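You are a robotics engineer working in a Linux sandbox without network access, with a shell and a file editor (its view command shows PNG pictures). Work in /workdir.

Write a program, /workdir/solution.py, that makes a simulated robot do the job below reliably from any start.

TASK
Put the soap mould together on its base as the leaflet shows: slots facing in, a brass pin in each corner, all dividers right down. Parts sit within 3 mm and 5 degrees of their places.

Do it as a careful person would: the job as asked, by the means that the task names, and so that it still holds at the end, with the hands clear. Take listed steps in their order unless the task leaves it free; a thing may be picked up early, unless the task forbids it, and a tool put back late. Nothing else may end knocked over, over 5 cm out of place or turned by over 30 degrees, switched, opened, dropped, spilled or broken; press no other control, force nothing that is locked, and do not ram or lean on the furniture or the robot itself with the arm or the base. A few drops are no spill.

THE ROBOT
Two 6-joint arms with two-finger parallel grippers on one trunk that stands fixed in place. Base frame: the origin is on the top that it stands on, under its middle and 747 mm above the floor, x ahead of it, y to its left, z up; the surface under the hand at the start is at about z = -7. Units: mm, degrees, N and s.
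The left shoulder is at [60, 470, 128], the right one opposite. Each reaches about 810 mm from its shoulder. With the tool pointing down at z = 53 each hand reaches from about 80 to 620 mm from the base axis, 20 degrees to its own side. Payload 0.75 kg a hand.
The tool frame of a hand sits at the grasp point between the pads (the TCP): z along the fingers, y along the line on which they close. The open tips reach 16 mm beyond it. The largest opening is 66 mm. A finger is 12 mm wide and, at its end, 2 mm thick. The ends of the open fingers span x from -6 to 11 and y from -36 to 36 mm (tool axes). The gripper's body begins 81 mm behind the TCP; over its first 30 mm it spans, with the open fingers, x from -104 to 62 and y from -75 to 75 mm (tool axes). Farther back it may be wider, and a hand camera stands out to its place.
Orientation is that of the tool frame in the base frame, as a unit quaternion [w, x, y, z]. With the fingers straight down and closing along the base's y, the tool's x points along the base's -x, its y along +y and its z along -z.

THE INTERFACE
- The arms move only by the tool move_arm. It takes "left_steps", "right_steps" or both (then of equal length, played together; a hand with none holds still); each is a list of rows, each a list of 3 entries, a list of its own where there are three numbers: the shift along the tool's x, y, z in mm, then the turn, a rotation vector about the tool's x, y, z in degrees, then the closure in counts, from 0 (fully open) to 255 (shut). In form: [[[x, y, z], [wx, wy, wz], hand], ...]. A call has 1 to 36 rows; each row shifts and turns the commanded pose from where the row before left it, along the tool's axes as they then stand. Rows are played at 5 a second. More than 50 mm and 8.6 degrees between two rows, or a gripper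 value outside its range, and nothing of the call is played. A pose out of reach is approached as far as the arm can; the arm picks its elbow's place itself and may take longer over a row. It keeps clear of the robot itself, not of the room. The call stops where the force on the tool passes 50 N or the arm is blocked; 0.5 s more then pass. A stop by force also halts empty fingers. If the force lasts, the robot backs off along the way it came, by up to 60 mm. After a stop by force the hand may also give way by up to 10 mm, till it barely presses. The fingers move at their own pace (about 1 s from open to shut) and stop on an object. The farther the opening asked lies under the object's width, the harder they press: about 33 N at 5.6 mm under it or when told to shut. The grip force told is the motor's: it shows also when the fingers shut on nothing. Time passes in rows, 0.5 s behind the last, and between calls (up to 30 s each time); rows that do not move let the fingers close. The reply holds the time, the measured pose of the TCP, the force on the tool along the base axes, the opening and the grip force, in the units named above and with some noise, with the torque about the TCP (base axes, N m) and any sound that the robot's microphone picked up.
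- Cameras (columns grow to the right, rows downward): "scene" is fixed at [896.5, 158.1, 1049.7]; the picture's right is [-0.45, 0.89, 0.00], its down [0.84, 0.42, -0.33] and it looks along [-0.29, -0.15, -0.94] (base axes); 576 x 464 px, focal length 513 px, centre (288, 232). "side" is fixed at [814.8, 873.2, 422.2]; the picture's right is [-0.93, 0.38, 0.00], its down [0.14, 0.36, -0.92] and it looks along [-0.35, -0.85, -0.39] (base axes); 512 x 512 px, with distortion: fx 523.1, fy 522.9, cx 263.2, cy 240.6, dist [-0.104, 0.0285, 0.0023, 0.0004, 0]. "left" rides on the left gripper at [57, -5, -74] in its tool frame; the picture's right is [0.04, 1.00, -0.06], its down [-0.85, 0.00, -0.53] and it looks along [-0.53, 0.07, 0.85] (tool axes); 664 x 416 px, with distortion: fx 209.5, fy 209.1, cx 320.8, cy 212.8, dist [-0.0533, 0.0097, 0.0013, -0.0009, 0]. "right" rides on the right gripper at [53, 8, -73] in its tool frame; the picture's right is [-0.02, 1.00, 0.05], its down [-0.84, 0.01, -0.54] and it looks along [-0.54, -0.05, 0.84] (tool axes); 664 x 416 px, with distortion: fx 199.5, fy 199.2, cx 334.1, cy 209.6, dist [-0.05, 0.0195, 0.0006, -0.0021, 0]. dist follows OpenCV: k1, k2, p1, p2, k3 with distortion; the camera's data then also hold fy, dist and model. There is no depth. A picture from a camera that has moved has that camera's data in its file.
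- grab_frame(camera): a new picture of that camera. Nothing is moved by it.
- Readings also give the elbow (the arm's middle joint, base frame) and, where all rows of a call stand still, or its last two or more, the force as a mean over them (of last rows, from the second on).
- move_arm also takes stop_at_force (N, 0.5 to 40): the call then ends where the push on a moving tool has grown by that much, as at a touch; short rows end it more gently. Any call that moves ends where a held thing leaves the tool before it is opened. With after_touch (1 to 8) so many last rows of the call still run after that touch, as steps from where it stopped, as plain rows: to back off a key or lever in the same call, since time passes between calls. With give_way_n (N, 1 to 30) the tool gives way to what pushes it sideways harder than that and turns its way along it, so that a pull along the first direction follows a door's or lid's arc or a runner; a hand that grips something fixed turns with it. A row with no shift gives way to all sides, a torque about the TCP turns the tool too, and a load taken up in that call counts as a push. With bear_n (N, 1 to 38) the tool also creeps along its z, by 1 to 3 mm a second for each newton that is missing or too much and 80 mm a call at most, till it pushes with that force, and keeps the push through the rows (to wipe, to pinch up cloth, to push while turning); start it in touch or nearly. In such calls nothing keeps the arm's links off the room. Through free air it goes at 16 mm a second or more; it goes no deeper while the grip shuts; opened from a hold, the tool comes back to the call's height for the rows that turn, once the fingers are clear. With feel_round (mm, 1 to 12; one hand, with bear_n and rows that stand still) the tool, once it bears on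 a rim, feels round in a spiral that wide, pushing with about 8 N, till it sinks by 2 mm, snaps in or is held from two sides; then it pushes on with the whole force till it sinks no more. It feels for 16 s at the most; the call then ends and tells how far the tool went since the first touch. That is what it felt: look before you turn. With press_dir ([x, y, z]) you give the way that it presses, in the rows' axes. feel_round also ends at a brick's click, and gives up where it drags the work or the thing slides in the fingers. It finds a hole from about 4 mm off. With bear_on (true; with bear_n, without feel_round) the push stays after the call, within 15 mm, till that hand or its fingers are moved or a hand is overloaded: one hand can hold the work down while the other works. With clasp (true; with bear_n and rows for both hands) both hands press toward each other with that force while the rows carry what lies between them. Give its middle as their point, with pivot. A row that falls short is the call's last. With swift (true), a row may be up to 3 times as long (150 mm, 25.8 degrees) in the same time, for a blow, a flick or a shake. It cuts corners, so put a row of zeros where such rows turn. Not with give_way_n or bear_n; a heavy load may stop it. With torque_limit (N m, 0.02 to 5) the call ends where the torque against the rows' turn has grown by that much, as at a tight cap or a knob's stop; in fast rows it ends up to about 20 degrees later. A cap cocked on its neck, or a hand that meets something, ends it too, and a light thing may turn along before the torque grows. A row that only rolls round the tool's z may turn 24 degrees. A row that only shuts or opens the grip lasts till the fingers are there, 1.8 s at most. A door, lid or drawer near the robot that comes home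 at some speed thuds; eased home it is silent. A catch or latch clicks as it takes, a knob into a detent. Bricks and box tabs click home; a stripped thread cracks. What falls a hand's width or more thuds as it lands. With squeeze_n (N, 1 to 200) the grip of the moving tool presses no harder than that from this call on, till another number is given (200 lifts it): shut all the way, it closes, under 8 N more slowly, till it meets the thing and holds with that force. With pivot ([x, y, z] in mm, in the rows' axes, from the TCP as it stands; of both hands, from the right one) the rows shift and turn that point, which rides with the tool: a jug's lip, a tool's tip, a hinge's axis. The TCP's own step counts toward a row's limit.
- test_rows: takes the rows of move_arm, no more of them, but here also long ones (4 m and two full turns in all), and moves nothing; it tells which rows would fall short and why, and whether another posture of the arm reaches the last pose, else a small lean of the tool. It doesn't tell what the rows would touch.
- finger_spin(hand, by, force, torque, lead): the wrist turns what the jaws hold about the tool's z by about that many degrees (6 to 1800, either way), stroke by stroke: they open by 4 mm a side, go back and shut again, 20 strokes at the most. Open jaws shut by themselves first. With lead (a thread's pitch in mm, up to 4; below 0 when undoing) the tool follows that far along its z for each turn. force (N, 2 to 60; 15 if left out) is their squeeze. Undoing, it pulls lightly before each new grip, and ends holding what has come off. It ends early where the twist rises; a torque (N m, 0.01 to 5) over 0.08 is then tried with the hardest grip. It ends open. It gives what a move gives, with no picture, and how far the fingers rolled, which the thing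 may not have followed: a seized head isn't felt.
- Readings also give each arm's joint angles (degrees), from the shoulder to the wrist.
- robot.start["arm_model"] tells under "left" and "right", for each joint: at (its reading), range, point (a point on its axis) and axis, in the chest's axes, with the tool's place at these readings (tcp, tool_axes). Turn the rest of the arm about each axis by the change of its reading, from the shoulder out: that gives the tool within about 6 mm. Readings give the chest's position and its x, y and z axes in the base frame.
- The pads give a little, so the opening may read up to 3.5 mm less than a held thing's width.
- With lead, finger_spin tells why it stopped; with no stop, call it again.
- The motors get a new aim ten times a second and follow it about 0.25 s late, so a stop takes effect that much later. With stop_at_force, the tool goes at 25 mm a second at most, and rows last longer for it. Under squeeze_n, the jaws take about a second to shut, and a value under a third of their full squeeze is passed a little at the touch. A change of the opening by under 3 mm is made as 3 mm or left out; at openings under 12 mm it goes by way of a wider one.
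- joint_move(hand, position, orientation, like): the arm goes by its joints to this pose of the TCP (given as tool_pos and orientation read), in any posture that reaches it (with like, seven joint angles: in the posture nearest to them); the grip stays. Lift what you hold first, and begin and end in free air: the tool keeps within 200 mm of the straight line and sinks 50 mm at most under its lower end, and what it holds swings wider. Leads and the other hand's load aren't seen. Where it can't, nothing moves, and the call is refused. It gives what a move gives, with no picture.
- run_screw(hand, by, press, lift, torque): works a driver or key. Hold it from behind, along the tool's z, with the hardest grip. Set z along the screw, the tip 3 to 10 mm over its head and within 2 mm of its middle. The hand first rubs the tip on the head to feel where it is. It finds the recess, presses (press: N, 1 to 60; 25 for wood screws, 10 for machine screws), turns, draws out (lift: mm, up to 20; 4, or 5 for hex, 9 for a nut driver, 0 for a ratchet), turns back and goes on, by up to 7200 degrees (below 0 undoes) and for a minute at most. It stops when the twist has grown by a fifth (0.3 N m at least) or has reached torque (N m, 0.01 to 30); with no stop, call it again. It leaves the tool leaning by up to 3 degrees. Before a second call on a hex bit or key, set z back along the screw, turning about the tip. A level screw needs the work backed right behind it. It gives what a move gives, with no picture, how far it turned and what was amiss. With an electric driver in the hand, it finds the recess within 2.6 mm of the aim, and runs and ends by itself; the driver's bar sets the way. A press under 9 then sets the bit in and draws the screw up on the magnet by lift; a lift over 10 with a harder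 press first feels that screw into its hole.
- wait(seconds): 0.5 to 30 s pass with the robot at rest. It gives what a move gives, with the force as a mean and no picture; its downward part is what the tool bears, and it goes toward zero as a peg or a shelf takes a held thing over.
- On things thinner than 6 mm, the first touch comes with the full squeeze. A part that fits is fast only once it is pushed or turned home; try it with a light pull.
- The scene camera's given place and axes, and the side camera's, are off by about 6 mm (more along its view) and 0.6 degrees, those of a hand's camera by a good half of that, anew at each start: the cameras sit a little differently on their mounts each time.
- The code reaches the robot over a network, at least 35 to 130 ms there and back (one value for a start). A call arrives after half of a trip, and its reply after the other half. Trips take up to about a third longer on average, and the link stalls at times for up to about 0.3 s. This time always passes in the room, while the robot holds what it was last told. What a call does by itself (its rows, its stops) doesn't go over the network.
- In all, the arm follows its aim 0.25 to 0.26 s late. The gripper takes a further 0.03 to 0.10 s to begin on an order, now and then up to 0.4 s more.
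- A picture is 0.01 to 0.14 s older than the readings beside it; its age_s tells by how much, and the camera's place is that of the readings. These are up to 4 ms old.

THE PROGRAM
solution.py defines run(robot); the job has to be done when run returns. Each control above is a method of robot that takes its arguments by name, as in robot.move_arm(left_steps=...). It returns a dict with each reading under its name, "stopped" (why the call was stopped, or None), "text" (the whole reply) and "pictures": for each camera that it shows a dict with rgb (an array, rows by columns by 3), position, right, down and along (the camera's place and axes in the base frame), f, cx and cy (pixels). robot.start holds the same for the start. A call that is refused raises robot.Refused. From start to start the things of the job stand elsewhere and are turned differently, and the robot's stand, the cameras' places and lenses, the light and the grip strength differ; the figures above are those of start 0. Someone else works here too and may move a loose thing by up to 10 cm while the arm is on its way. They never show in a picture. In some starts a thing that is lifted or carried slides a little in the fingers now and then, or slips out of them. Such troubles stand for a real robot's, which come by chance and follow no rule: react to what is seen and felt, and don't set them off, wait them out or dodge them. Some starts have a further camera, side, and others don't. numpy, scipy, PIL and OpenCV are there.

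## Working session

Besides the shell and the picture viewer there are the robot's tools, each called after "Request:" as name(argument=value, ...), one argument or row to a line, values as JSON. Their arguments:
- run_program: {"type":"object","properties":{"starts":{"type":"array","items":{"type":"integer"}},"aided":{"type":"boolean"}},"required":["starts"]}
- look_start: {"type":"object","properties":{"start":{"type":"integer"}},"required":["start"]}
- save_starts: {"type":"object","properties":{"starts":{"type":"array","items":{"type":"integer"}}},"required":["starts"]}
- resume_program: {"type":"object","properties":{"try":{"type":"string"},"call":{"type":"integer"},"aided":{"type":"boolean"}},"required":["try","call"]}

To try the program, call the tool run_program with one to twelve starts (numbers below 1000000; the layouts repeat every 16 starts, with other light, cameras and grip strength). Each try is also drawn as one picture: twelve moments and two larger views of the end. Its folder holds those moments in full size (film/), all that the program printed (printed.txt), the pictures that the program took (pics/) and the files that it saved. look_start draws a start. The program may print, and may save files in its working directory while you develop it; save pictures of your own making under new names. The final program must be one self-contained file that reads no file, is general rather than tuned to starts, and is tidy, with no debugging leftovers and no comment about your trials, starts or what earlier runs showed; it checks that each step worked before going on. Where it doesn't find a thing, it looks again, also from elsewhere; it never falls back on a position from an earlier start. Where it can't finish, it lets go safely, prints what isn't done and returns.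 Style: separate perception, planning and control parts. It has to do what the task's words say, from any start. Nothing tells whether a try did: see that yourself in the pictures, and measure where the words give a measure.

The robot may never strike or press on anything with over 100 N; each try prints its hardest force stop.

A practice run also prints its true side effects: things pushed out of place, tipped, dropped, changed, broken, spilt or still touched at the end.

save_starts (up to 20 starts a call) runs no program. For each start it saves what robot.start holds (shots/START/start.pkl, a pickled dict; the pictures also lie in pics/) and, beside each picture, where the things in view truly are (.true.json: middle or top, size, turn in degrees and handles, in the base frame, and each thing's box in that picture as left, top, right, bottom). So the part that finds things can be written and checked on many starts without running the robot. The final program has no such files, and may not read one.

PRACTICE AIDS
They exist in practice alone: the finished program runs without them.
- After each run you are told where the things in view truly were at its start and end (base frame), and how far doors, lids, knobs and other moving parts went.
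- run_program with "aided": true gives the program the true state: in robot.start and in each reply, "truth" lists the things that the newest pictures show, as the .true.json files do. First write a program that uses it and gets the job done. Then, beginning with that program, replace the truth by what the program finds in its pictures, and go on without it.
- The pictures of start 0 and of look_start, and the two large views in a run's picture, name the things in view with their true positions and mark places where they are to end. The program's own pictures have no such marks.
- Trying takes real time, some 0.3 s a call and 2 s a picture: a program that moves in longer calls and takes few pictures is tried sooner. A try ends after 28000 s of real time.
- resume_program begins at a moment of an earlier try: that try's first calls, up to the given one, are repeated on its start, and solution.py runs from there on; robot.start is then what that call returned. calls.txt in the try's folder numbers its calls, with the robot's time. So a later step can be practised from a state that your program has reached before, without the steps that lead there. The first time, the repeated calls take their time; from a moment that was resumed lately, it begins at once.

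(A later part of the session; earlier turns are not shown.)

```bash
cd /workdir; cat src/f_world.py src/f_world2.py
```

```text
# ======================================================================================================
# Perception: what is where
# ======================================================================================================


class Trouble(Exception):
    """Something is not as it was expected to be."""


class Body(Node):
    """A thing on the table, with what has happened to it so far."""

    def __init__(self, kind, pose, shape):
        super().__init__(kind, pose, shape)
        self.failed_picks, self.given_up, self.alarms, self.moves, self.in_doubt = [], [], 0, 0, False

    def confirm(self, evidence, needed):
        """Raises the alarm where the thing is hardly seen. Each alarm that proves false lowers the bar."""
        if evidence < needed * 0.6 ** self.alarms:
            self.alarms += 1
            raise Trouble(f'the {self.kind} is not seen where it should be')


Misfit = namedtuple('Misfit', 'beside above turned')
TOLERANCE = Misfit(3.0, 3.0, 5.0)
USUAL_TABLE = -6.0


class Seat:
    """The place of one part on the base."""

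    def __init__(self, world, kind, place):
        self.world, self.kind, self.place = world, kind, place
        self.tries = self.repairs = 0

    @property
    def local(self):
        return move(np.multiply(self.place[:3], self.world.scale)) @ turn('z', self.place[3])

    @property
    def pose(self):
        return self.world.base.pose @ self.local

    @property
    def ends(self):
        """Two points at the far ends of the part, in its frame."""
        half = SLABS[self.kind][0] if self.kind in SLABS else 0
        return np.array([(-half, 0, 20), (half, 0, 20 if half else PIN_TOP)]) * self.world.scale

    def relative(self, body):
        """A part's pose in the seat's frame, leaving out the turns that make no difference."""
        pose = inverse(self.pose) @ body.pose
        period = 360 if self.kind in WALLS else 180 if self.kind in DIVIDERS else 0.01
        return pose @ turn('z', wrap(heading(pose), period) - heading(pose))

    def misfit(self, body):
        """How far a part's worse end is beside and above its place, and how far the part is turned."""
        pose = self.relative(body)
        offsets = apply(pose, self.ends) - self.ends
        return Misfit(length(offsets[:, :2]).max(), offsets[:, 2].max(), length(to_twist(pose)[3:]))

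    @property
    def occupant(self):
        """The part that has entered this seat, whether it is right down or not."""
        for body in self.world.of_kind(self.kind):
            beside, above, turned = self.misfit(body)
            if body.parent in (None, self.world.base) and beside < 6 and above < ENTRY[self.kind] - 3 and turned < 10:
                return body
        return None

    @property
    def faulty(self):
        """Whether the part in this seat is not right in its place."""
        return self.occupant is not None and np.greater(self.misfit(self.occupant), TOLERANCE).any()

    @property
    def guides(self):
        return [seat for seat in self.world.seats if seat.kind == GUIDE[self.kind] and seat.occupant]

    def mating_pose(self):
        """The seat's pose, shifted along with the parts that guide into it."""
        guides = self.guides
        if not guides:
            return self.pose
        ends = self.ends * (1, 1, 0) + ENTRY[self.kind] * self.world.scale * UP
        moved = []
        for end in apply(self.pose, ends):
            guide = min(guides, key=lambda seat: length(seat.pose[:3, 3] - end))
            moved.append(apply(inverse(self.pose) @ guide.occupant.pose @ inverse(guide.pose), end))
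        x, y, _ = moved[1] - moved[0]
        return self.pose @ shift(*np.mean(moved, 0)[:2]) @ turn('z', np.degrees(np.arctan2(y, x)))


class World:
    """All that is known about the things on the table."""

    def __init__(self):
        self.table, self.scale, self.shapes = USUAL_TABLE, 1.0, make_shapes(1.0)
        self.bodies, self.letdowns = [], []
        self.seats = [Seat(self, kind, place) for kind, places in SEATS.items() for place in places]

    def add(self, kind, pose):
        self.bodies.append(Body(kind, pose, self.shapes[kind]))
        return self.bodies[-1]

    def forget(self, body):
        self.bodies.remove(body)
        self.letdowns.append(body)

    def mistrust(self, body):
        """The extra evidence needed for a part in a place that is far out, or where one was lately given up."""
        letdowns = sum(old.kind == body.kind and length(old.centre - body.centre) < 8 for old in self.letdowns)
        return 0.08 * letdowns + max(self.outside(body.centre) - 40, 0) / 700

    def of_kind(self, *kinds):
        return [body for body in self.bodies if body.kind in kinds]

    @property
    def base(self):
        return self.of_kind(BASE)[0]

    @property
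    def stands(self):
        return self.of_kind(BASE, WALL_BOARD, PIN_BOARD)

    @property
    def pin_board(self):
        return self.of_kind(PIN_BOARD)[0]

    @property
    def on_board(self):
        """The parts that rest on the pin board."""
        board = self.pin_board
        return [part for part in self.loose(*SEATS)
                if (np.abs(apply(inverse(board.pose), part.centre)) < board.shape.high)[:2].all()]

    @property
    def pin_stock(self):
        return apply(self.pin_board.pose, (70, 0, 0))

    @property
    def pin_holes(self):
        return self.pin_board.pose @ move(PIN_STOCK * self.scale)

    @property
    def mould(self):
        return [self.base] + [part for seat in self.seats if (part := seat.occupant)]

    def outside(self, points):
        """How far points are beyond the stretch of the table that the robot, the base and the boards stand on."""
        known = np.vstack([apply(body.pose, body.shape.corners) for body in self.stands] + [SHOULDERS])
        planes = ConvexHull(known[:, :2]).equations
        return (points[..., :2] @ planes[:, :2].T + planes[:, 2]).max(-1)

    def precarious(self, part):
        """Whether a part is a pin that stands up outside the board's holes, where a jolt may topple it."""
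        holes = self.pin_holes[:, :3, 3]
        return part.kind == PIN and part.pose[2, 2] > 0.7 and length(holes - part.pose[:3, 3]).min() > 6

    def free_seats(self, kind):
        return [seat for seat in self.seats if seat.kind == kind and not seat.occupant]

    def missing(self, kind):
        return (len(SEATS[kind]) if kind in SEATS else 1) - len(self.of_kind(kind))

    def loose(self, *kinds):
        mould = self.mould
        return [body for body in self.of_kind(*kinds) if body not in mould]

    def resize(self, scale):
        self.scale, self.shapes = scale, make_shapes(scale)
        for body in self.bodies:
            body.shape = self.shapes[body.kind]

ARM_SPREAD = np.array([1.8, 1.8, 1.8, 0.4, 0.4, 0.4])
GRIP_SPREAD = np.array([1.5, 0.4, 1.5, 1.0, 2.5, 0.7])
WRENCHED = np.array([1.0, 1.5, 1.0, 6.0, 0.5, 8.0])
PLAY = np.array([0.6, 0.4, 0.15, 0.7, 0.08, 0.2])
SLIP_SPREAD = np.array([4.0, 0.4, 4.0, 1.0, 5.0, 0.7])
SHOVES = np.array([(x, y, 0, 0, 0, 0) for x in range(-80, 81, 40) for y in range(-80, 81, 40)])


def on_table(body, shift_spread, turn_spread, tilt_spread=0.01):
    """The freedom of a thing that rests on something level."""
    rise_spread = 0.01 + 0.4 * tilt_spread
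    return Freedom(body, (shift_spread, shift_spread, rise_spread, tilt_spread, tilt_spread, turn_spread),
                   move(body.centre))


def at_rest(part, spread):
    return leaning(part, spread) or on_table(part, spread, spread * (2 if part.kind == PIN else 0.7), spread / 2)


def in_grip(arm, factor=1.0):
    """The freedom of a held part. A divider that is held by its edges may also tip between the fingers."""
    tipping = 8 * np.eye(6)[3] * (arm.load.kind in DIVIDERS and arm.grasp.widths > EDGEWISE)
    return Freedom(arm.load, GRIP_SPREAD * factor + tipping, arm.tool.pose @ move(PAD))


def slips(part, lengthwise):
    """Twists by which a held part may have turned between the pads, or lie farther along them than was thought."""
    turned = np.outer([0, 10, -10, 20, -20, 32, -32, 45, -45, 60, -60, 78, -78], [0, 0, 0, 0, 1, 0])
    slid = np.outer([14, -14, 28, -28, 45, -45], np.r_[part.local[:3, 0], 0, 0, 0])
    return np.vstack([turned, slid]) if lengthwise and part.kind != PIN else turned


def in_place(seat):
    """The play that a part has about its seat."""
    part = seat.occupant
    freedom = Freedom(part, PLAY, part.pose)
    twist = to_twist(seat.relative(part))
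    freedom.restart(part.local @ inverse(seat.relative(part)))
    freedom.set(twist.clip(-2 * PLAY, 2 * PLAY))
    return freedom


def in_seat(part):
    """The freedom of a part deep in its seat. Of a pin or divider mainly the top shows, but it is kept upright."""
    if part.kind in WALLS:
        return Freedom(part, (1, 0.7, 1.5, 1, 1.5, 0.7))
    top, axis = move(apply(part.pose, 0.9 * part.shape.high * UP)), part.pose[:3, 2 if part.kind == PIN else 1]
    part.pose = top @ align(axis, UP if part.kind == PIN else unit(axis * (1, 1, 0))) @ inverse(top) @ part.pose
    spread = (1, 1, 1.5, 0.1, 0.1, 0.1) if part.kind == PIN else (1, 0.7, 1.5, 0.15, 1.5, 0.7)
    return Freedom(part, spread, top @ frame(part.pose[:3, :3]))


Sighting = namedtuple('Sighting', 'subject anchors outlines')


class Eyes:
    """Takes pictures and brings the world's model into line with them."""

    def __init__(self, robot, world, arms):
        self.robot, self.world, self.arms = robot, world, arms
        self.overhead = Node('camera', camera_pose(robot.start['pictures']['scene']))

    def forget(self):
        """Drops all that has been made out so far."""
        self.world.table, self.world.bodies = USUAL_TABLE, []
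        self.overhead.pose = camera_pose(self.robot.start['pictures']['scene'])
        for arm in self.arms:
            arm.calibrate(np.zeros(6), arm.given_mount)

    def picture(self, camera):
        return self.robot.grab_frame(camera=camera)['pictures'][camera]

    def scene(self):
        return View(self.picture('scene'), self.overhead)

    def of(self, arm):
        return HandView(self.picture(arm.side), arm)

    def outlines(self, views, wanted):
        return [Outline(view, self.world.bodies + [arm.tool for arm in self.arms if arm is not view.arm], wanted, 3)
                for view in views]

    def watch(self, arms, anchors, subject, others=(), arrived=False):
        """Places the hands by the anchors and fits the freedoms; gives the evidence for subject and anchors."""
        def fit():
            for widths in ((2.5, 1.8), (1.2, 0.9, 0.7)):
                drawn = self.outlines(views, anchors + [body])
                refine(drawn, [subject, *roots, *others], widths)
            return drawn

        body, believed, views = subject.node, subject.node.local, [self.of(arm) for arm in arms]
        roots = [Freedom(arm.root, ARM_SPREAD * (1 if arrived else 0.4), arm.tool.pose) for arm in arms]
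        if arrived:
            for outline, root in zip(self.outlines(views, anchors), roots):
                search([outline], root, 16)
                refine([outline], [root], (2, 1.5))
        search(self.outlines(views, [body]), subject, 20)
        outlines = fit()
        held = body.parent in [arm.tool for arm in self.arms]
        convincing = 0.42 + 0.25 * body.in_doubt if len(arms) > 1 else 0.42 * (body.kind != PIN)
        if held and evidence(outlines, body) < convincing:
            slip = Freedom(body, SLIP_SPREAD, body.parent.pose @ move(PAD))
            jumps = slips(body, arrived and len(arms) > 1)
            relocate(lambda: self.outlines(views, [body]), slip, jumps, 0.65 - 0.1 * len(arms))
            subject.restart(body.local)
            outlines = fit()
        if held and len(arms) == 1 and evidence(outlines, body) < 0.2:
            body.local = believed
        anchored = [o.support()[np.isin(o.owner, [o.bodies.index(body) for body in anchors])] for o in outlines]
        return Sighting(evidence(outlines, body), np.concatenate(anchored + [[0]]).mean(), outlines)

    def register(self, view):
        """Places one picture's camera by the known things in it."""
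        camera = Freedom(view.camera, ARM_SPREAD)
        refine([Outline(view, self.world.bodies, self.world.stands + self.world.of_kind(*SLABS))], [camera],
               (3, 2, 1.5, 1))

    def find_leaflet(self, view):
        merit, pose = leaflet_pose(Scan(view, [arm.tool for arm in self.arms if arm is not view.arm]), self.world.table)
        if merit > 0.6:
            self.world.bodies = [body for body in self.world.bodies if body.kind != LEAFLET]
            self.world.add(LEAFLET, pose)

    def find_stands(self, view):
        """Looks for the leaflet, the base and the boards in one picture; tells whether all are known now."""
        world = self.world
        if not world.of_kind(LEAFLET):
            self.find_leaflet(view)
        if not world.of_kind(BASE):
            world.resize(rough_scale([view], world.table))
        for kind in filter(world.missing, (BASE, PIN_BOARD, WALL_BOARD)):
            find_stand(kind, view, world)
        return all(map(world.of_kind, THICKNESS))

    def clarity(self, scene):
        """How well a picture bears out the base and each of the boards."""
        return np.array([evidence(self.outlines([scene], [stand]), stand) for stand in self.world.stands])

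    def follow_stands(self, scene):
        """Finds the base and the boards anew; gives those that have been moved."""
        moved = []
        for stand in self.world.stands:
            before, group = stand.centre, [body for body in self.world.bodies if body.follows(stand)]
            draw = partial(self.outlines, [scene], group)
            if evidence(draw(), stand) < 0.7:
                relocate(draw, on_table(stand, 18, 5), SHOVES)
            if length(stand.centre - before) > 5:
                stand.alarms = 0
                moved.append(stand)
        return moved

    def inspect(self, views, part, freedom=None):
        """Fits a part to new pictures and gives the evidence for it, which is full if none is near enough to tell."""
        rest = [body for body in self.world.bodies if body is not part]
        close = [view for view in best_views(views, rest, part, 5) if length(view.eye - part.centre) < 450]
        return examine(views, rest, part, freedom) if close else 1.0

    def review(self, views):
        """Checks the known parts against new pictures, forgets those that are gone and looks for what is missing."""
        seated = self.world.mould[1:]
        unfastened = seated if all(part.kind in WALLS for part in seated) else []
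        for part in self.world.of_kind(*SEATS):
            if part.parent is None:
                gone = self.inspect(views, part) < 0.3
            else:
                gone = part in unfastened and self.inspect(views, part, in_seat(part)) < 0.26
            if gone:
                self.world.forget(part)
        self.find_missing(views)
        for part in self.world.mould[1:]:
            part.ride_on(self.world.base)

    def find_missing(self, views):
        for thorough, kinds in itertools.product((False, True), (WALLS, DIVIDERS)):
            find(kinds, views, self.world, thorough)
        find([PIN], views, self.world)
```

```bash
cd /workdir; cat src/g_planning.py
```

```text
# ======================================================================================================
# Planning: reach, obstacles, routes and viewpoints
# ======================================================================================================

ARM_RADIUS = 35
JOINT_RANGE = np.array([(-150, 150), (-90, 64), (33, 158), (-165, 165), (13, 120), (-166, 166)])


def strain(joints):
    """Zero for an easy posture, rising toward the joints' limits and infinite beyond them."""
    room = np.minimum(joints - JOINT_RANGE[:, 0], JOINT_RANGE[:, 1] - joints)
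    return np.where((room < 0).any(-1), np.inf, (np.clip(1 - room / 12, 0, 1) ** 2).sum(-1))


def tightness(room, least, ample):
    """Zero for ample room, rising to one at the least that will do, and infinite below that."""
    return np.where(room < least, np.inf, np.clip((ample - room) / (ample - least), 0, 1))


def reach(arm, tools, lift, terrain):
    """The strain of working at these tool poses and of rising straight from them, clear of things and of the arm."""
    low, high = arm.linkage.joints(tools), arm.linkage.joints(shift(z=lift) @ tools)
    costs = np.where(np.abs(high - low).max(-1) < 50, (strain(low) + strain(high)) / 2, np.inf)
    able = np.isfinite(costs)
    hand = apply(tools[able], HAND_BALLS[:, :3]) - arm.linkage.shoulder
    costs[able] += (tightness(terrain.headroom(underside(arm, low[able]), ARM_RADIUS), 0, 20)
                    + 2 * tightness((length(hand[..., :2]) - HAND_BALLS[:, 3]).min(-1), 110, 210) ** 2)
    return costs


@cache
def hand_points(width):
    """Points on a hand: dense ones on the fingers, sparse ones on the rest."""
    fingers = whole_fingers(width)
    fine, coarse = skin(fingers, 3.0), skin(fingers, 7.0)
    return np.vstack([fine[fine[:, 2] > -14], coarse[coarse[:, 2] <= -14]]), skin(palm_solids(), 16.0)


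def underside(arm, joints):
    """Points under the upper arm and the forearm."""
    places = np.stack([f[..., :3, 3] for f in arm.linkage.frames(joints)[1:4]], -2)
    return np.concatenate(np.linspace(places[..., :2, :], places[..., 1:, :], 12)[3:], -2) - ARM_RADIUS * UP


def slices(corners, count):
    """A solid cut across into so many."""
    return [np.vstack(pair) for pair in itertools.pairwise(np.linspace(*np.split(corners, 2), count + 1))]


class Terrain:
    """How high the obstacles reach over each square millimetre of the table."""

    CORNER, SIZE = np.array([-50, -800]), np.array([950, 1600])
    TRUNK = Node('trunk', np.eye(4), Shape([box((-60, 40), (-200, 200), (0, 900), BLACK)]))

    def __init__(self, table, bodies):
        self.table = table
        self.maps = {0: np.full(self.SIZE[::-1], table, np.float32)}
        solids = [piece for body in (self.TRUNK, *bodies) for corners in body.shape.solids
                  for piece in slices(apply(body.pose, corners), 6 if body.kind == PIN else 1)]
        for corners in sorted(solids, key=lambda c: c[:, 2].max()):
            outline = cv2.convexHull(((corners[:, :2] - self.CORNER) * 16).astype(np.int32))
            cv2.fillConvexPoly(self.maps[0], outline, float(max(corners[:, 2].max(), table)), shift=4)

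    def headroom(self, points, margin):
        """The least height of each set of points over the obstacles within a margin of them."""
        if margin not in self.maps:
            disc = cv2.getStructuringElement(cv2.MORPH_ELLIPSE, (2 * margin + 1, 2 * margin + 1))
            self.maps[margin] = cv2.dilate(self.maps[0], disc)
        cells = np.clip(points[..., :2] - self.CORNER + 0.5, 0, self.SIZE - 1).astype(int)
        return (points[..., 2] - self.maps[margin][cells[..., 1], cells[..., 0]]).min(-1)

    def crowding(self, tools, width, opening):
        """Zero where a hand has room to come down and shut, more where it is tight, infinite where not."""
        fingers, palm = (apply(tools, points) for points in hand_points(round(opening)))
        shut = apply(tools, fingertip_shape(round(width + 2)).corners)
        touching = np.maximum(-self.headroom(fingers, 0), 0)
        blocked = (touching > 3.5) | (self.headroom(shut, 0) < -0.7) | (self.headroom(palm, 7) < 4)
        tight = (touching / 4 + sum(0.4 * (self.headroom(fingers, margin) < -2) for margin in (1, 2, 4))
                 + 0.5 * (self.headroom(palm, 15) < 12))
        return np.where(blocked, np.inf, tight)


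def surroundings(world, *ignored):
    return Terrain(world.table, [body for body in world.bodies if body not in ignored])


def swept_points(arm, joints):
    """Points on the arm, its hand and what it holds."""
    points = [p[::3] for p in hand_points(FULL_OPENING)] + [hand_points(0)[0][::9]]
    if arm.load is not None:
        points.append(apply(arm.load.local, arm.load.shape.edge_points[0][::8]))
    line = underside(arm, joints)
    sides = ARM_RADIUS * np.array([(0, 0, 0), (1, 0, 0), (-1, 0, 0), (0, 1, 0), (0, -1, 0)])
    return np.concatenate([apply(arm.linkage.tool(joints), np.vstack(points)), *(line + side for side in sides)], -2)


def raised(arm, joints, level):
    """The posture with hand and load above a level, drawn in as far as the arm's length requires."""
    tool = shift(z=max(0, level - swept_points(arm, joints)[:, 2].min())) @ arm.linkage.tool(joints)
    wrist = arm.linkage.wrist(tool)
    excess = max(0, length(wrist[:2]) - np.sqrt(max(595 ** 2 - wrist[2] ** 2, 0)))
    found = arm.linkage.joints(shift(*(-excess * unit(wrist[:2]))) @ tool)
    return np.clip(joints + np.clip(wrap(found - joints), -50, 50), *JOINT_RANGE.T)


def balls(arm, joints):
    """Centres and radii of balls that cover an arm and its hand."""
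    frames = arm.linkage.frames(joints)
    forearm = np.moveaxis(np.linspace(frames[2][..., :3, 3], frames[3][..., :3, 3], 7), 0, -2)
    return np.concatenate([apply(frames[5], HAND_BALLS[:, :3]), forearm], -2), np.r_[HAND_BALLS[:, 3], [42] * 7]


def loaded_balls(arm, joints):
    """Balls that also cover what the hand holds."""
    centres, radii = balls(arm, joints)
    if arm.load is None:
        return centres, radii
    load = apply(arm.linkage.tool(joints) @ arm.load.local, arm.load.shape.edge_points[0][::12])
    return np.concatenate([centres, load], -2), np.r_[radii, [4] * load.shape[-2]]


def gap(first, second):
    """The least distance between two sets of balls."""
    (a, r), (b, s) = first, second
    return (length(a[..., :, None, :] - b[..., None, :, :]) - r[:, None] - s).min((-1, -2))


def route(arm, goal, terrain, other):
    """Postures that lead to a tool pose, over all obstacles and past the other arm's balls; and the room left."""
    start, end = arm.joints, arm.linkage.joints(goal)
    best, most = None, -np.inf
    for level in (0, 120, 160, 200, 250, 310):
        a, b = (raised(arm, joints, terrain.table + level) for joints in (start, end))
        across = np.linspace(a, b, 40)
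        whole = np.vstack([np.linspace(start, a, 6), across, np.linspace(b, end, 6)])
        room = min(terrain.headroom(swept_points(arm, across), 15).min(),
                   gap(loaded_balls(arm, whole), other).min() + 5)
        if room > most + 3:
            best, most = [a, b, end], room
        if room > min(25, 5 + np.abs(end - start).max()):
            break
    return best, most


def parked(arm):
    return move(arm.linkage.shoulder) @ turn('z', 35 * arm.outward) @ shift(260, 0, 70) @ POINTING_DOWN


def overlooks(arm):
    """Poses high over the table, for looking before anything on it is known."""
    swings = turn('z', np.array([-15, -55]) * arm.outward)
    return move(arm.linkage.shoulder) @ swings @ shift(300, 0, 215) @ POINTING_DOWN


def viewpoints(arm, target, terrain, distances, slants, dip=22):
    """Tool poses, well clear of everything, whose camera sees a target above the fingertips."""
    distance, slant, bearing, roll = combinations(distances, slants, np.arange(0, 360, 20), np.arange(0, 360, 30))
    cameras = (move(target) @ turn('z', bearing) @ turn('y', slant) @ shift(z=distance) @ turn('z', roll)
               @ POINTING_DOWN @ turn('x', -dip))
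    tools = cameras @ inverse(arm.mount)
    joints = arm.linkage.joints(tools)
    sight = np.moveaxis(np.linspace(target, cameras[:, :3, 3], 16), 0, 1)
    easy = (strain(joints) < 0.6) & (terrain.headroom(sight[:, 7:], 15) > -15)
    tools, joints = tools[easy], joints[easy]
    return tools[terrain.headroom(swept_points(arm, joints), 25) > 22]


def varied(arm, tools, traits, count):
    """So many of these poses, as unlike in their traits as can be, in a short tour."""
    chosen = [int(length(traits - np.median(traits, 0)).argmin())] if len(tools) else []
    while len(chosen) < min(count, len(tools)):
        chosen.append(int(length(traits[:, None] - traits[chosen]).min(1).argmax()))
    return sorted(tools[chosen], key=lambda tool: arm.linkage.joints(tool)[5] * np.sign(1e-3 - arm.joints[5]))


def calibration_poses(arm, target, terrain, count):
    """Views of a target in postures that differ in every joint."""
    for distance, slants in ((235, (0, 15, 30, 42)), (320, (15, 30, 42, 52))):
        tools = viewpoints(arm, target, terrain, [distance], slants)
        if len(tools) > 6 * count:
            break
    return varied(arm, tools, arm.linkage.joints(tools) * (2, 2, 1.5, 1, 1.5, 0.5), count)


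def search_poses(arm, target, terrain, count):
    """Views of a target from several sides, as steep as the arm's reach allows."""
    for distance, slants in ((220, (0, 12, 24)), (240, (12, 24, 36)), (300, (24, 36, 48)), (400, (36, 48, 58))):
        tools = viewpoints(arm, target, terrain, [distance], slants)
        if len(tools) > 12 * count:
            break
    return varied(arm, tools, np.hstack([(tools @ arm.mount)[:, :3, 3], 20 * tools[:, :3, 1]]), count)


def lookouts(watcher, worker, poses, points, terrain, bearing):
    """Poses, the best first, for watching points of a held part while it goes through these poses.

    The bearing is counted from the line on which the holding hand closes.
    """
    part, points = worker.load, apply(poses[0], points)
    target = points.mean(0) + 12 * UP
    tools = viewpoints(watcher, target, terrain, (150, 190, 240, 300, 380), (30, 42, 54, 66), 14)
    joints, eyes = watcher.linkage.joints(tools), (tools @ watcher.mount)[:, :3, 3]
    working = [loaded_balls(worker, worker.linkage.joints(pose @ inverse(part.local))) for pose in poses]
    room = np.min([gap(balls(watcher, joints), other) for other in working], 0)
    centres, radii = (a[:len(HAND_BALLS) + 7] for a in working[0])
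    sight = points - eyes[:, None]
    offsets = centres - eyes[:, None, None]
    along = np.minimum(np.sum(offsets * unit(sight)[:, :, None], -1), length(sight)[..., None])
    hidden = (length(offsets - along[..., None] * unit(sight)[:, :, None]) < radii + 8).any(-1).mean(-1)
    askew = angle_between((eyes - target)[:, :2], worker.tool.pose[:2, 1]) - bearing
    slant, roll = angle_between(eyes - target, UP), np.abs(joints[:, 5] - watcher.joints[5])
    costs = (length(eyes - target) / 110 + 1.6 * np.sin(np.radians(askew)) ** 2 + 3 * hidden + strain(joints)
             + ((slant - 55) / 30) ** 2 + (slant > 60) * (part.kind in DIVIDERS) + roll / 400)
    return [tools[k] for k in np.argsort(costs) if room[k] > 35]
```

```bash
cd /workdir; sed -n 1,260p src/g_planning2.py
```

```text
# ======================================================================================================
# Planning: which hand takes which part how, and where it changes hands
# ======================================================================================================

HANDOVER_COST, DETOUR_COST = 1.6, 2.5
BACK_OFF = 60.0


def pinch(x, z, lean, flip, shallow=0.0):
    """The tool's pose in a part's frame, with the pads on its two faces at x and z."""
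    return shift(x, 0, z) @ turn('y', lean) @ turn('z', flip) @ POINTING_DOWN @ move(-PAD - shallow * UP)


def symmetries(kind):
    return turn('z', np.arange(0, 360, 10) if kind == PIN else [0, 180] if kind in DIVIDERS else [0])


def opening_for(width, slack):
    return np.minimum(width + slack, FULL_OPENING)


def slack_for(kind, width):
    """How much wider than a grasp the fingers come down."""
    return 8.0 if kind == PIN or width > EDGEWISE else 14.0


def resemblance(poses, pose):
    return np.exp(-length((poses - pose)[..., :3, :] / (0.5, 0.5, 0.5, 10)).sum(-1) / 2)


def backed_off(grasps, distance=BACK_OFF):
    """Grasp poses drawn back from the part, along the fingers and somewhat more across the part."""
    return move(-distance * unit(grasps[..., :3, 2] * (0.5, 1, 1))) @ grasps


@dataclass
class Grasps:
    """Ways to hold a part: tool poses in its frame, widths, costs, and extra costs for seating it so."""

    poses: np.ndarray
    widths: np.ndarray
    costs: np.ndarray
    seating: np.ndarray

    def __getitem__(self, index):
        return Grasps(self.poses[index], self.widths[index], self.costs[index], self.seating[index])

    def clash(self, other):
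        """For each pair of grasps, the cost of two hands having them at once."""
        mine, theirs = (apply(g.poses, HAND_BALLS[:, :3]).astype(np.float32) for g in (self, other))
        room = np.array([gap((hand, HAND_BALLS[:, 3]), (theirs, HAND_BALLS[:, 3])) for hand in mine])
        return 0.65 * tightness(room, 14, 40)


def grasp_families(kind, scale):
    """Groups of grasps: poses, the width, the cost and the cost of seating."""
    def sweep(low, high, step=10):
        leans = np.arange(low, high + 1, step)
        return combinations(np.unique(np.r_[leans, -leans]), (0, 180))

    def mirrored(places):
        return sorted({(k * x * scale, z * scale, cost) for x, z, cost in places for k in (1, -1)})

    if kind == PIN:
        lean, flip = sweep(0, 120)
        blind = np.interp(lean * np.where(flip, -1, 1), (-80, -70, 10, 20, 50, 60), (2.5, 0, 0, 0.4, 0.4, 0))
        for shallow in (0, 3):
            yield (pinch(0, HEAD_MIDDLE * scale, lean, flip, shallow), 2 * HEAD_RADIUS * scale, 0.2 * shallow,
                   (lean / 70) ** 2 + blind)
            for z in (14, 28, 42):
                yield pinch(0, z * scale, *sweep(60, 165, 15), shallow + 0.5), 5.6 * scale, 0.2 + 0.1 * shallow, np.inf
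        endwise = pinch(0, HEAD_MIDDLE * scale, 90, np.array([90, 270]), 7.1 + 2.8 * scale)
        yield endwise, (PIN_TOP - PIN_NECK) * scale, 1.5, np.inf
        return
    _, half, top = np.multiply(SLABS[kind], scale)
    spots = {LONG_WALL: [(0, 31, 0), (45, 31, 0.6)], SHORT_WALL: [(13, 31, 0), (42, 31, 0.5)],
             LONG_DIVIDER: [(0, 29, 0), (45, 29, 0.4), (88, 29, 1.3)],
             CROSS_DIVIDER: [(0, 48, 0), (38, 31, 0.6)]}[kind]
    lean, flip = sweep(0, 60)
    for x, z, cost in mirrored(spots):
        yield pinch(x, z, lean, flip), 2 * half, cost, (lean / 70) ** 2
    spots = [(28, 0, 0.3), (43, 0, 0.6), (60, 0, 1.2)] if kind == CROSS_DIVIDER else spots
    ways = [(90, 0), (-90, 0)] if kind in WALLS else [(90, 5), (90, 1), (75, 0), (105, 0)]
    for (x, _, cost), (roll, shallow) in itertools.product(mirrored(spots), ways):
        edgewise = pinch(x, 0, *sweep(0, 66 if kind in WALLS else 44, 22), shallow)
        yield shift(z=top / 2) @ turn('x', roll) @ edgewise, top, 1 + cost + shallow / 8 + (roll % 90 > 0) / 2, np.inf


def all_grasps(kind, world):
    """The grasps in which the hand touches the part with its pads alone."""
    rows = [(poses, *(np.broadcast_to(value, len(poses)) for value in rest))
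            for poses, *rest in grasp_families(kind, world.scale)]
    grasps = Grasps(*(np.concatenate(column) for column in zip(*rows)))
    room = np.array([[world.shapes[kind].distance(apply(pose, points)).min() for points in hand_points(round(w + 5))]
                     for pose, w in zip(grasps.poses, grasps.widths)])
    return grasps[(room > (1, 8)).all(1)]


def approach_costs(arm, tools, widths, slack, terrain, lift):
    """The cost of coming straight down to each of these tool poses, with the fingers so much wider."""
    costs = reach(arm, tools, lift, terrain) + np.where(tools[..., 2, 2] < -0.25, 0, np.inf)
    for width in np.unique(widths):
        chosen = np.isfinite(costs) & (widths == width)
        opening = opening_for(width, np.broadcast_to(slack, widths.shape)[widths == width][0])
        costs[chosen] += in_batches(partial(terrain.crowding, width=width, opening=opening), tools[chosen], 200)
    return costs


class Transfers:
    """The ways in which one kind of part can get from where it lies into its seats."""

    def __init__(self, kind, world, arms):
        self.kind, self.world, self.arms = kind, world, arms
        self.grasps, self.turns = all_grasps(kind, world), symmetries(kind)
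        self.lift, self.overshoot = ENTRY[kind] * world.scale + 14, shift(z=-6 * (kind in DIVIDERS))
        x, z, yaw, pitch, roll = combinations((390, 450), (170, 220), np.arange(0, 360, 20),
                                              (-70, -35, 0, 35, 70), (-90, -45, 0, 45, 90))
        self.meetings = (shift(x, 0, world.table + z) @ turn('z', yaw) @ turn('y', pitch) @ turn('x', roll)
                         @ move(-world.shapes[kind].centre))
        self.meeting_costs = z / 1000 + (kind != PIN) * ((pitch / 100) ** 2 + (roll / 150) ** 2)
        self.skyline = Terrain(world.table + 95, world.of_kind(LEAFLET))
        self.offers = [self.offer_costs(arm, self.grasps) for arm in arms]
        chances = np.exp(-10 * self.offers[0]).T @ np.exp(-10 * self.offers[1])
        with np.errstate(divide='ignore'):
            passing = HANDOVER_COST + self.grasps.clash(self.grasps) - np.minimum(np.log(chances) / 10, 0)
        self.passing = [passing, passing.T]

    def offer_costs(self, arm, grasps):
        """For each meeting place and grasp, the cost of a hand being there and backing off."""
        def at(meetings):
            near, far = (arm.linkage.joints(meetings[:, None] @ g) for g in (grasps.poses, backed_off(grasps.poses)))
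            costs = strain(near) + strain(far) + np.where(np.abs(near - far).max(-1) < 30, 0, np.inf)
            easy = np.isfinite(costs)
            centres, radii = balls(arm, near[easy])
            costs[easy] += np.where(self.skyline.headroom(centres - np.outer(radii, UP), 45) > 10, 0, np.inf)
            return costs

        return in_batches(at, self.meetings, 100) + self.meeting_costs[:, None] / 2

    def showing_place(self, arm):
        """The tool pose in which a hand turns the side of what it holds toward the other arm; or None."""
        held = replace(arm.grasp, poses=inverse(arm.load.local))[None]
        tools, watcher = self.meetings @ held.poses, self.arms[1 - self.arms.index(arm)]
        toward = unit((watcher.linkage.shoulder - tools[:, :3, 3]) * (1, 1, 0))
        costs = self.offer_costs(arm, held)[:, 0] - 3 * np.abs(np.sum(tools[:, :3, 1] * toward, 1))
        return tools[costs.argmin()] if np.isfinite(costs.min()) else None

    def pick_costs(self, arm, part, terrain):
        """For each of the part's symmetries and each grasp, the cost of picking it up."""
        tools = part.pose @ self.turns[:, None] @ self.grasps.poses
        slant = angle_between(tools[..., :3, 2], -UP)
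        askew = np.abs(90 - angle_between(tools[..., :3, 1], UP))
        slack = [slack_for(self.kind, width) for width in self.grasps.widths]
        costs = approach_costs(arm, tools, self.grasps.widths, slack, terrain, 35)
        return costs + self.grasps.costs + (slant / 80) ** 2 + (askew / 35) ** 2

    def seat_costs(self, arm, grasps, seats, terrain):
        """For each seat, symmetry and grasp, the cost of putting the part in."""
        places = np.array([seat.pose for seat in seats])
        tools = self.overshoot @ places[:, None, None] @ self.turns[:, None] @ grasps.poses
        able = np.isfinite(grasps.seating)
        costs = np.full(tools.shape[:3], np.inf)
        costs[..., able] = approach_costs(arm, tools[:, :, able], grasps.widths[able], 8, terrain, self.lift)
        return 1.5 * costs + grasps.seating

    def to_go(self, final):
        """For each hand and grasp, the least cost up to the end, by way of up to three handovers."""
        costs = final
        for _ in range(3):
            costs = [np.minimum(final[k], (self.passing[k] + self.grasps.costs + costs[1 - k]).min(1)) for k in (0, 1)]
        return costs

    def to_hold(self, part, terrain):
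        """For each hand and grasp, the least cost of coming to hold a part so."""
        picked = costs = [self.pick_costs(arm, part, terrain).min(0) for arm in self.arms]
        for _ in range(2):
            costs = [np.minimum(picked[k], (self.passing[k] + costs[1 - k]).min(1) + self.grasps.costs) for k in (0, 1)]
        return costs

    def remaining(self, seats, given_up=()):
        """The costs up to the end and the obstacles. A grasp that barely does, or was given up before, costs more."""
        terrain, final = surroundings(self.world, *self.world.loose(self.kind), *[seat.occupant for seat in seats]), []
        for arm in self.arms:
            costs = np.sort(self.seat_costs(arm, self.grasps, seats, terrain), 1)
            doubt = sum(2 * resemblance(self.grasps.poses, pose) for holder, pose in given_up if holder is arm)
            final.append(np.minimum(costs[:, 2 if self.kind == PIN else 0], costs[:, 0] + 3).min(0) + doubt)
        return self.to_go(final), terrain

    def laying_costs(self):
        """For each grasp, the cost of leaving the part on the table."""
        if self.kind != PIN:
            return np.minimum(self.grasps.seating, 3)
        slant = np.abs(angle_between(self.grasps.poses[:, :3, 2], UP) - 90)
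        return np.where(slant < 45, (slant / 45) ** 2, np.inf)

    def best_pick(self, parts, seats, obstacles=None):
        """The cheapest way to pick up one of these parts for one of these seats, or for putting it down again."""
        onward = self.remaining(seats)[0] if seats else [self.laying_costs()] * 2
        options = []
        for part in parts:
            terrain = Terrain(self.world.table, [body for body in obstacles or self.world.bodies if body is not part])
            for arm, rest in zip(self.arms, onward):
                costs = self.pick_costs(arm, part, terrain) + rest
                for failed in part.failed_picks:
                    costs += 1.5 * resemblance(part.pose @ self.turns[:, None] @ self.grasps.poses, failed)
                k, g = np.unravel_index(costs.argmin(), costs.shape)
                options.append(Pick(costs[k, g], arm, part, self.turns[k], self.grasps[g]))
        return min(options, key=lambda option: option.cost)

    def next_move(self, arm, seats):
        """What to do with the part in a hand: seat it, or pass it to the other hand."""
        other = 1 - self.arms.index(arm)
        held = replace(arm.grasp, poses=inverse(arm.load.local))[None]
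        onward, terrain = self.remaining(seats, arm.load.given_up)
        direct = np.min([self.seat_costs(arm, replace(held, poses=shift(z=short) @ held.poses), seats, terrain)[..., 0]
                         + short / 3 for short in (0, 2.5)], 0)
        passing = (self.offer_costs(arm, held) + self.offers[other] + held.clash(self.grasps)
                   + HANDOVER_COST + self.grasps.costs + onward[other])
        for index in np.argsort(passing, axis=None)[:60]:
            m, g = np.unravel_index(index, passing.shape)
            if passing[m, g] >= direct.min():
                break
            taker, grasp = self.arms[other], self.grasps[g]
            giving = arm.linkage.joints(self.meetings[m] @ held.poses[0])
            taking = taker.linkage.joints(self.meetings[m] @ grasp.poses)
            waiting = self.meetings[m] @ backed_off(grasp.poses)
            if (gap(balls(arm, giving), balls(taker, taking)) > 13
                    and route(taker, waiting, terrain, loaded_balls(arm, giving))[1] > 15):
                return Handover(arm, taker, self.meetings[m], grasp)
        s, k = np.unravel_index(direct.argmin(), direct.shape)
        return Seating(arm, seats[s], self.turns[k]) if np.isfinite(direct[s, k]) else None


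Pick = namedtuple('Pick', 'cost arm part turn grasp')
Handover = namedtuple('Handover', 'giver taker meeting grasp')
Seating = namedtuple('Seating', 'arm seat turn')


def next_pick(world, transfers, kind):
    """The pick that does most for a kind of part: of one for its seat or a better place, or of what is in its way."""
    parts, seats = world.loose(kind), world.free_seats(kind)
    for choice, limit in ((list(filter(world.precarious, parts)), 3 * DETOUR_COST), (parts, DETOUR_COST)):
        if choice and (plan := transfers[kind].best_pick(choice, seats)).cost < limit:
            return plan
    options = [(plan.cost, plan)]
    for part in [part for part in parts if part.moves < 2]:
        plan = transfers[kind].best_pick([part], [])
        options.append((plan.cost + DETOUR_COST + HANDOVER_COST + 3 * (kind != PIN), plan))
    clearing = [transfers[slab.kind].best_pick([slab], []) for slab in world.loose(*SLABS) if slab.kind != kind]
    clearing = {plan.part: plan for plan in clearing if np.isfinite(plan.cost) and plan.part.moves < 2}
    unhindered = transfers[kind].best_pick(parts, seats, [body for body in world.bodies if body not in clearing])
    hand = apply(unhindered.part.pose @ unhindered.turn @ unhindered.grasp.poses, HAND_BALLS[:, :3])
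    for slab, plan in clearing.items():
        room = np.min(slab.shape.distance(apply(inverse(slab.pose), hand)) - HAND_BALLS[:, 3])
        if room < 25:
            options.append((unhindered.cost + DETOUR_COST + 1 + plan.cost / 10 + room / 20, plan))
    return min(options, key=lambda option: option[0])[1]
```

```bash
cd /workdir; sed -n 261,500p src/g_planning2.py
```

```text
def walled_in(world, base_pose):
    """The obstacles that will be there once the walls stand on the base in this pose."""
    return world.of_kind(WALL_BOARD, PIN_BOARD, LEAFLET) + [Node(BASE, base_pose, world.base.shape)] + [
        Node(seat.kind, base_pose @ seat.local, world.shapes[seat.kind]) for seat in world.seats if seat.kind in WALLS]


def early_pick(world, transfer, base_pose):
    """The pick of a pin that the walls would put out of reach, if there is one."""
    for pin in [pin for pin in world.loose(PIN) if not pin.moves and not leaning(pin, 1)]:
        now, later = (transfer.best_pick([pin], [], bodies) for bodies in (world.bodies, walled_in(world, base_pose)))
        if now.cost + DETOUR_COST < later.cost:
            return now
    return None


def touches_on(point):
    """Tool poses that set the shut fingertips down on a point, and the cost of leaning so."""
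    lean, bearing, roll = combinations((0, 12, 24, 36, 48), np.arange(0, 360, 20), (90, 270))
    return (move(point) @ turn('z', bearing) @ turn('y', lean) @ turn('z', roll - bearing) @ POINTING_DOWN
            @ shift(-PAD[0], 0, -FINGERTIP)), lean / 30


def pushing_place(seat, arms):
    """An arm, the seat and the tool's pose on the part, for pressing it down near its higher end; or None."""
    part, world = seat.occupant, seat.world
    half, _, top = SLABS.get(seat.kind, (0, 0, PIN_TOP))
    touches, leans = touches_on(np.multiply((np.sign(part.pose[2, 0]) * min(half, 45), 0, top), world.scale))
    terrain = surroundings(world, part)
    costs = [approach_costs(arm, part.pose @ touches, 0 * leans, 0, terrain, 35) + leans for arm in arms]
    a, k = np.unravel_index(np.argmin(costs), np.shape(costs))
    return (arms[a], seat, touches[k]) if np.isfinite(costs[a][k]) else None


def free_pulls(part, world, terrain):
    """Shifts that a lying part can make without running into anything, each with a cost for where it ends."""
    bearing, distance = combinations(heading(part.pose) + np.arange(0, 360, 15), (20, 45, 80, 120, 160))
    pulls = turn('z', bearing)[:, :3, 0] * distance[:, None]
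    points = apply(part.pose, part.shape.edge_points[0][::3]) + 3 * UP
    room = terrain.headroom(points + np.linspace(0, 1, 12)[:, None, None] * pulls[:, None, None], 0)
    free = (room.min(1) > np.minimum(room[:, 0] - 1, 0)) & (world.outside(part.centre + pulls) < 30)
    costs = (distance / 120 + np.abs(length(part.centre + pulls - SHOULDERS[:, None]).min(0) - 380) / 150
             + sum(terrain.headroom(points + pulls[:, None], margin) < 0 for margin in (7, 15, 25)))
    return [(pulls[k], costs[k]) for k in np.argsort(costs) if free[k]]


def nudge_plan(part, world, transfer):
    """An arm, a lying part, a touch on it and the pull that takes it to where it can be picked up; or None."""
    terrain, seats, options = surroundings(world, part), world.free_seats(part.kind), []
    others = [body for body in world.bodies if body is not part]
    touches, leans = touches_on(apply(part.pose, 22 * UP) + part.shape.high[1] * UP)
    for pull, cost in free_pulls(part, world, terrain)[:24]:
        picking = transfer.best_pick([Body(part.kind, move(pull) @ part.pose, part.shape)], seats, others).cost
        cost += min(picking, 14 - length(pull) / 40)
        for arm in transfer.arms:
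            costs = sum(approach_costs(arm, move(k * pull) @ touches, 0 * leans, 0, terrain, 35) for k in (0, 0.5, 1))
            k = np.argmin(costs + leans)
            options.append((costs[k] + leans[k] + cost, arm, part, touches[k], pull))
    cost, *best = min(options, key=lambda option: option[0], default=[np.inf])
    return best if np.isfinite(cost) else None


def resting_poses(part, scale):
    """How a held part can be left on a level face at the origin: the best way first, and last just as it hangs."""
    corners = apply(POINTING_DOWN @ part.local, part.shape.corners)
    foot = np.r_[corners[:, :2].mean(0), min(corners[:, 2].min(), -FINGERTIP)]
    hanging = turn('z', [0, 180]) @ move(-foot) @ POINTING_DOWN @ part.local
    if part.kind == PIN:
        lying = shift(-PIN_TOP / 2 * scale, 0, 2.4 * scale) @ turn('y', 83)
        return [lying @ turn('z', np.arange(0, 360, 30)), hanging]
    upright, flat = postures(part.kind, scale)
    return [upright.poses, flat.poses[0] @ turn('z', [0, 180]), hanging]


def free_spot(arm, world, transfer):
    """A clear place on the table, between the things and the robot, for leaving the held part on; or None."""
    part = arm.load
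    obstacles = [body for body in world.of_kind(*SEATS) if body is not part] + walled_in(world, world.base.pose)
    terrain = Terrain(world.table, obstacles)
    x, y, yaw = combinations(np.arange(220, 700, 20), np.arange(-650, 650, 20), np.arange(0, 360, 30))
    spots = shift(x, y, world.table) @ turn('z', yaw)
    feet = apply(spots, np.outer(np.linspace(-0.5, 0.5, 9), (np.max(part.shape.high - part.shape.low), 0, 0)) + UP)
    outside = world.outside(feet).max(1)
    from_robot = np.min([length(feet - foot).min(1) for foot in (*SHOULDERS, np.zeros(3))], 0)
    costs = (outside.clip(0) / 60 + tightness(from_robot, 170, 270)
             + sum(0.4 * (terrain.headroom(feet, margin) < 0) for margin in (45, 60)))
    for pin in world.loose(PIN):
        costs += np.clip(2 - length(feet - pin.centre).min(1) / 60, 0, 2)
    clear = (outside < 70) & np.isfinite(costs) & (terrain.headroom(feet, 32) > 0)
    for rests in resting_poses(part, world.scale):
        poses = (spots[clear, None] @ rests).reshape(-1, 4, 4)
        tools, widths = poses @ inverse(part.local), np.full(len(poses), arm.grasp.widths)
        total = np.repeat(costs[clear], len(rests)) + approach_costs(arm, tools, widths, 14, terrain, 50)
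        total += np.abs(tools[:, 2, 1]) + 2 * (terrain.headroom(apply(tools, HAND_BALLS[7:, :3]), 60) < 0)
        if np.isfinite(total).any():
            good = distinct(np.repeat(spots[clear], len(rests), 0), total.min() + 1 - total, 8, 30)
            choices = [Body(part.kind, pose, part.shape) for pose in poses[good]]
            return transfer.best_pick(choices, world.free_seats(part.kind), obstacles).part.pose
    return None


# ======================================================================================================
# Planning: drawing the base and the pin board into reach
# ======================================================================================================

MOST_SHIFT, MOST_TURN, GYRATION = 40.0, 22.0, 120.0
Drag = namedtuple('Drag', 'arm stand grasp width poses')


def dragged(pose, grasps, pulls):
    """The poses that a thing on the table runs through when a point of it is pulled along a straight line."""
    poses = [np.broadcast_to(pose, grasps.shape)]
    for _ in range(5):
        lever = np.cross(UP, (poses[-1] @ grasps - poses[-1])[:, :3, 3])
        swing = np.sum(lever * pulls / 5, 1) / (GYRATION ** 2 + length(lever) ** 2)
        poses.append(move(pulls / 5 - lever * swing[:, None]) @ poses[-1] @ turn('z', np.degrees(swing)))
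    return np.stack(poses[1:], 1)


def has_room(stand, poses, terrain, margin):
    """Whether the base or a board is clear of other things in each of these poses."""
    edges = stand.shape.edge_points[0]
    footprint = edges[edges[:, 2] < stand.shape.low[2] + 3][::3]
    return in_batches(lambda batch: terrain.headroom(apply(batch, footprint), margin) > 0, poses, 200)


def board_drag(world, arms):
    """The drag, by a pair of its clips, that brings the pin board's far end closest to an arm; or None."""
    board, scale = world.pin_board, world.scale
    arm = min(arms, key=lambda arm: length(arm.linkage.shoulder - board.centre))
    x, y, lean, flip, bearing, share = combinations(*CLIPS, (-20, 0, 20), (0, 180), range(120, 241, 15), (0.6, 0.8, 1))
    grasps, width = shift(x * scale, y * scale) @ turn('z', 90) @ pinch(0, 10, lean, flip), 16 * scale
    paths = dragged(board.pose, grasps, (board.pose @ turn('z', bearing))[:, :3, 0] * share[:, None] * MOST_SHIFT)
    ends, others = paths[:, -1], surroundings(world, board, *world.on_board, *world.of_kind(PIN))
    costs = (approach_costs(arm, board.pose @ grasps, np.full(len(x), width), 11, surroundings(world, board), 30)
             + reach(arm, ends @ grasps, 30, others) + np.where(has_room(board, ends, others, 3), 0, np.inf)
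             + length(apply(ends, PIN_STOCK.mean(0)) - arm.linkage.shoulder) / 8 + np.abs(lean) / 50 + x / 100)
    k = costs.argmin()
    return Drag(arm, board, grasps[k], width, paths[k]) if np.isfinite(costs[k]) and not board.moves else None


class BaseMover:
    """Finds the pose, close to the base's own, in which the seats are easiest to reach, and drags toward it."""

    OUT_OF_REACH = 25.0

    def __init__(self, world, arms, transfers, home):
        self.world, self.arms, self.home = world, arms, home
        self.terrain = surroundings(world, *world.mould, *[arm.load for arm in arms])
        self.options, built = [], world.mould
        for transfer in transfers:
            seats = world.free_seats(transfer.kind)
            self.options += [self.seat_options(transfer, seat, holding, Terrain(world.table, built))
                             for holding in [self.holding_costs(transfer)] for seat in seats]
            built += [Node(seat.kind, seat.pose, world.shapes[seat.kind]) for seat in seats]
        for self.most_shift in (MOST_SHIFT, 75.0, 120.0):
            self.target = self.best_pose()
            if self.seat_costs(self.target[None]).max(initial=0) < self.OUT_OF_REACH:
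                break

    def holding_costs(self, transfer):
        parts = self.world.loose(transfer.kind)
        costs = [transfer.to_hold(part, surroundings(self.world, *parts)) for part in parts]
        return np.min(costs + [np.full((2, len(transfer.grasps.poses)), 6)], 0)

    @staticmethod
    def seat_options(transfer, seat, holding, terrain):
        """The tool poses, in the base's frame, that fill a seat, their costs for each arm, and the lift."""
        able = np.isfinite(transfer.grasps.seating)
        grasps, turns = transfer.grasps[able], transfer.turns[::3 if seat.kind == PIN else 1]
        tools = seat.local @ turns[:, None] @ grasps.poses
        width = grasps.widths[0]
        crowding = terrain.crowding(transfer.overshoot @ seat.world.base.pose @ tools, width, width + 8)
        costs = 1.5 * crowding + grasps.seating + holding[:, None, able]
        return tools[np.isfinite(crowding)], costs[:, np.isfinite(crowding)], transfer.lift

    def seat_costs(self, poses):
        """For each free seat and each pose of the base, the cost of filling the seat."""
        return np.reshape([[(1.5 * reach(arm, poses[:, None] @ tools, lift, self.terrain) + cost).min(
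            1, initial=self.OUT_OF_REACH) for arm, cost in zip(self.arms, costs)]
            for tools, costs, lift in self.options], (-1, 2, len(poses))).min(1)

    def costs(self, poses):
        return in_batches(lambda batch: self.seat_costs(batch).sum(0), poses, 40)

    def distance(self, poses, pose):
        turned = np.radians(wrap(heading(poses) - heading(pose)))
        return np.hypot(length((poses - pose)[..., :2, 3]), GYRATION * turned)

    def excess(self, poses):
        """How much of the allowed shift or turn is used up."""
        return np.maximum(length((poses - self.home)[..., :2, 3]) / self.most_shift,
                          np.abs(wrap(heading(poses) - heading(self.home))) / MOST_TURN)

    def clear(self, poses, margin):
        return has_room(self.world.base, poses, self.terrain, margin)

    def best_pose(self):
        steps = np.linspace(-0.97, 0.97, 9)
        x, y, yaw = combinations(steps * self.most_shift, steps * self.most_shift, steps * MOST_TURN)
        poses = shift(x, y) @ self.home @ turn('z', yaw)
        poses = poses[(self.excess(poses) <= 1) & (x <= 10) & (self.clear(poses, 8) | (self.excess(poses) < 0.01))]
        nearness = np.exp(-(self.distance(poses[:, None], poses) / 11) ** 2)
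        return poses[(nearness @ self.costs(poses) / nearness.sum(1) + self.distance(poses, self.home) / 60).argmin()]

    def good_enough(self):
        now, best = self.costs(np.array([self.world.base.pose, self.target]))
        return self.excess(self.world.base.pose) < 1.08 and now < best + 2.5

    def next_drag(self):
        """The drag, by the base's rim, that comes closest to the target; or None."""
        base, scale = self.world.base.pose, self.world.scale
        side, along, lean, flip = combinations(range(4), np.linspace(-1, 1, 9), (-35, -20, 0, 20, 35), (0, 180))
        grasps = (turn('z', 90 * side) @ shift(0, np.where(side % 2, 135.5, 88.5) * scale)
                  @ pinch(along * np.where(side % 2, 66, 115) * scale, 7 + np.abs(lean) / 25, lean, flip))
        best, least = None, self.distance(base, self.target) - 2
        terrain = surroundings(self.world, self.world.base, *[arm.load for arm in self.arms])
        for arm in [arm for arm in self.arms if not arm.load]:
            costs = 8 * approach_costs(arm, base @ grasps, np.full(len(grasps), 11), 11, terrain, 30)
            g, x, y = combinations(np.flatnonzero(np.isfinite(costs)), *[np.arange(-15, 16, 7.5)] * 2)
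            paths = dragged(base, grasps[g], (self.target @ grasps[g] - base @ grasps[g])[:, :3, 3] * (1, 1, 0)
                            + np.c_[x, y, 0 * x])
            ends = paths[:, -1]
            costs = (costs[g] + np.abs(lean[g]) / 12 + 8 * reach(arm, ends @ grasps[g], 30, self.terrain)
                     + self.distance(ends, self.target) + 60 * np.maximum(self.excess(ends) - 1, 0)
                     + 3 * np.sum(~self.clear(paths, 2), 1))
            if costs.min(initial=np.inf) < least:
                k = costs.argmin()
                least, best = costs[k], Drag(arm, self.world.base, grasps[g[k]], 10 * scale, paths[k])
        return best
```

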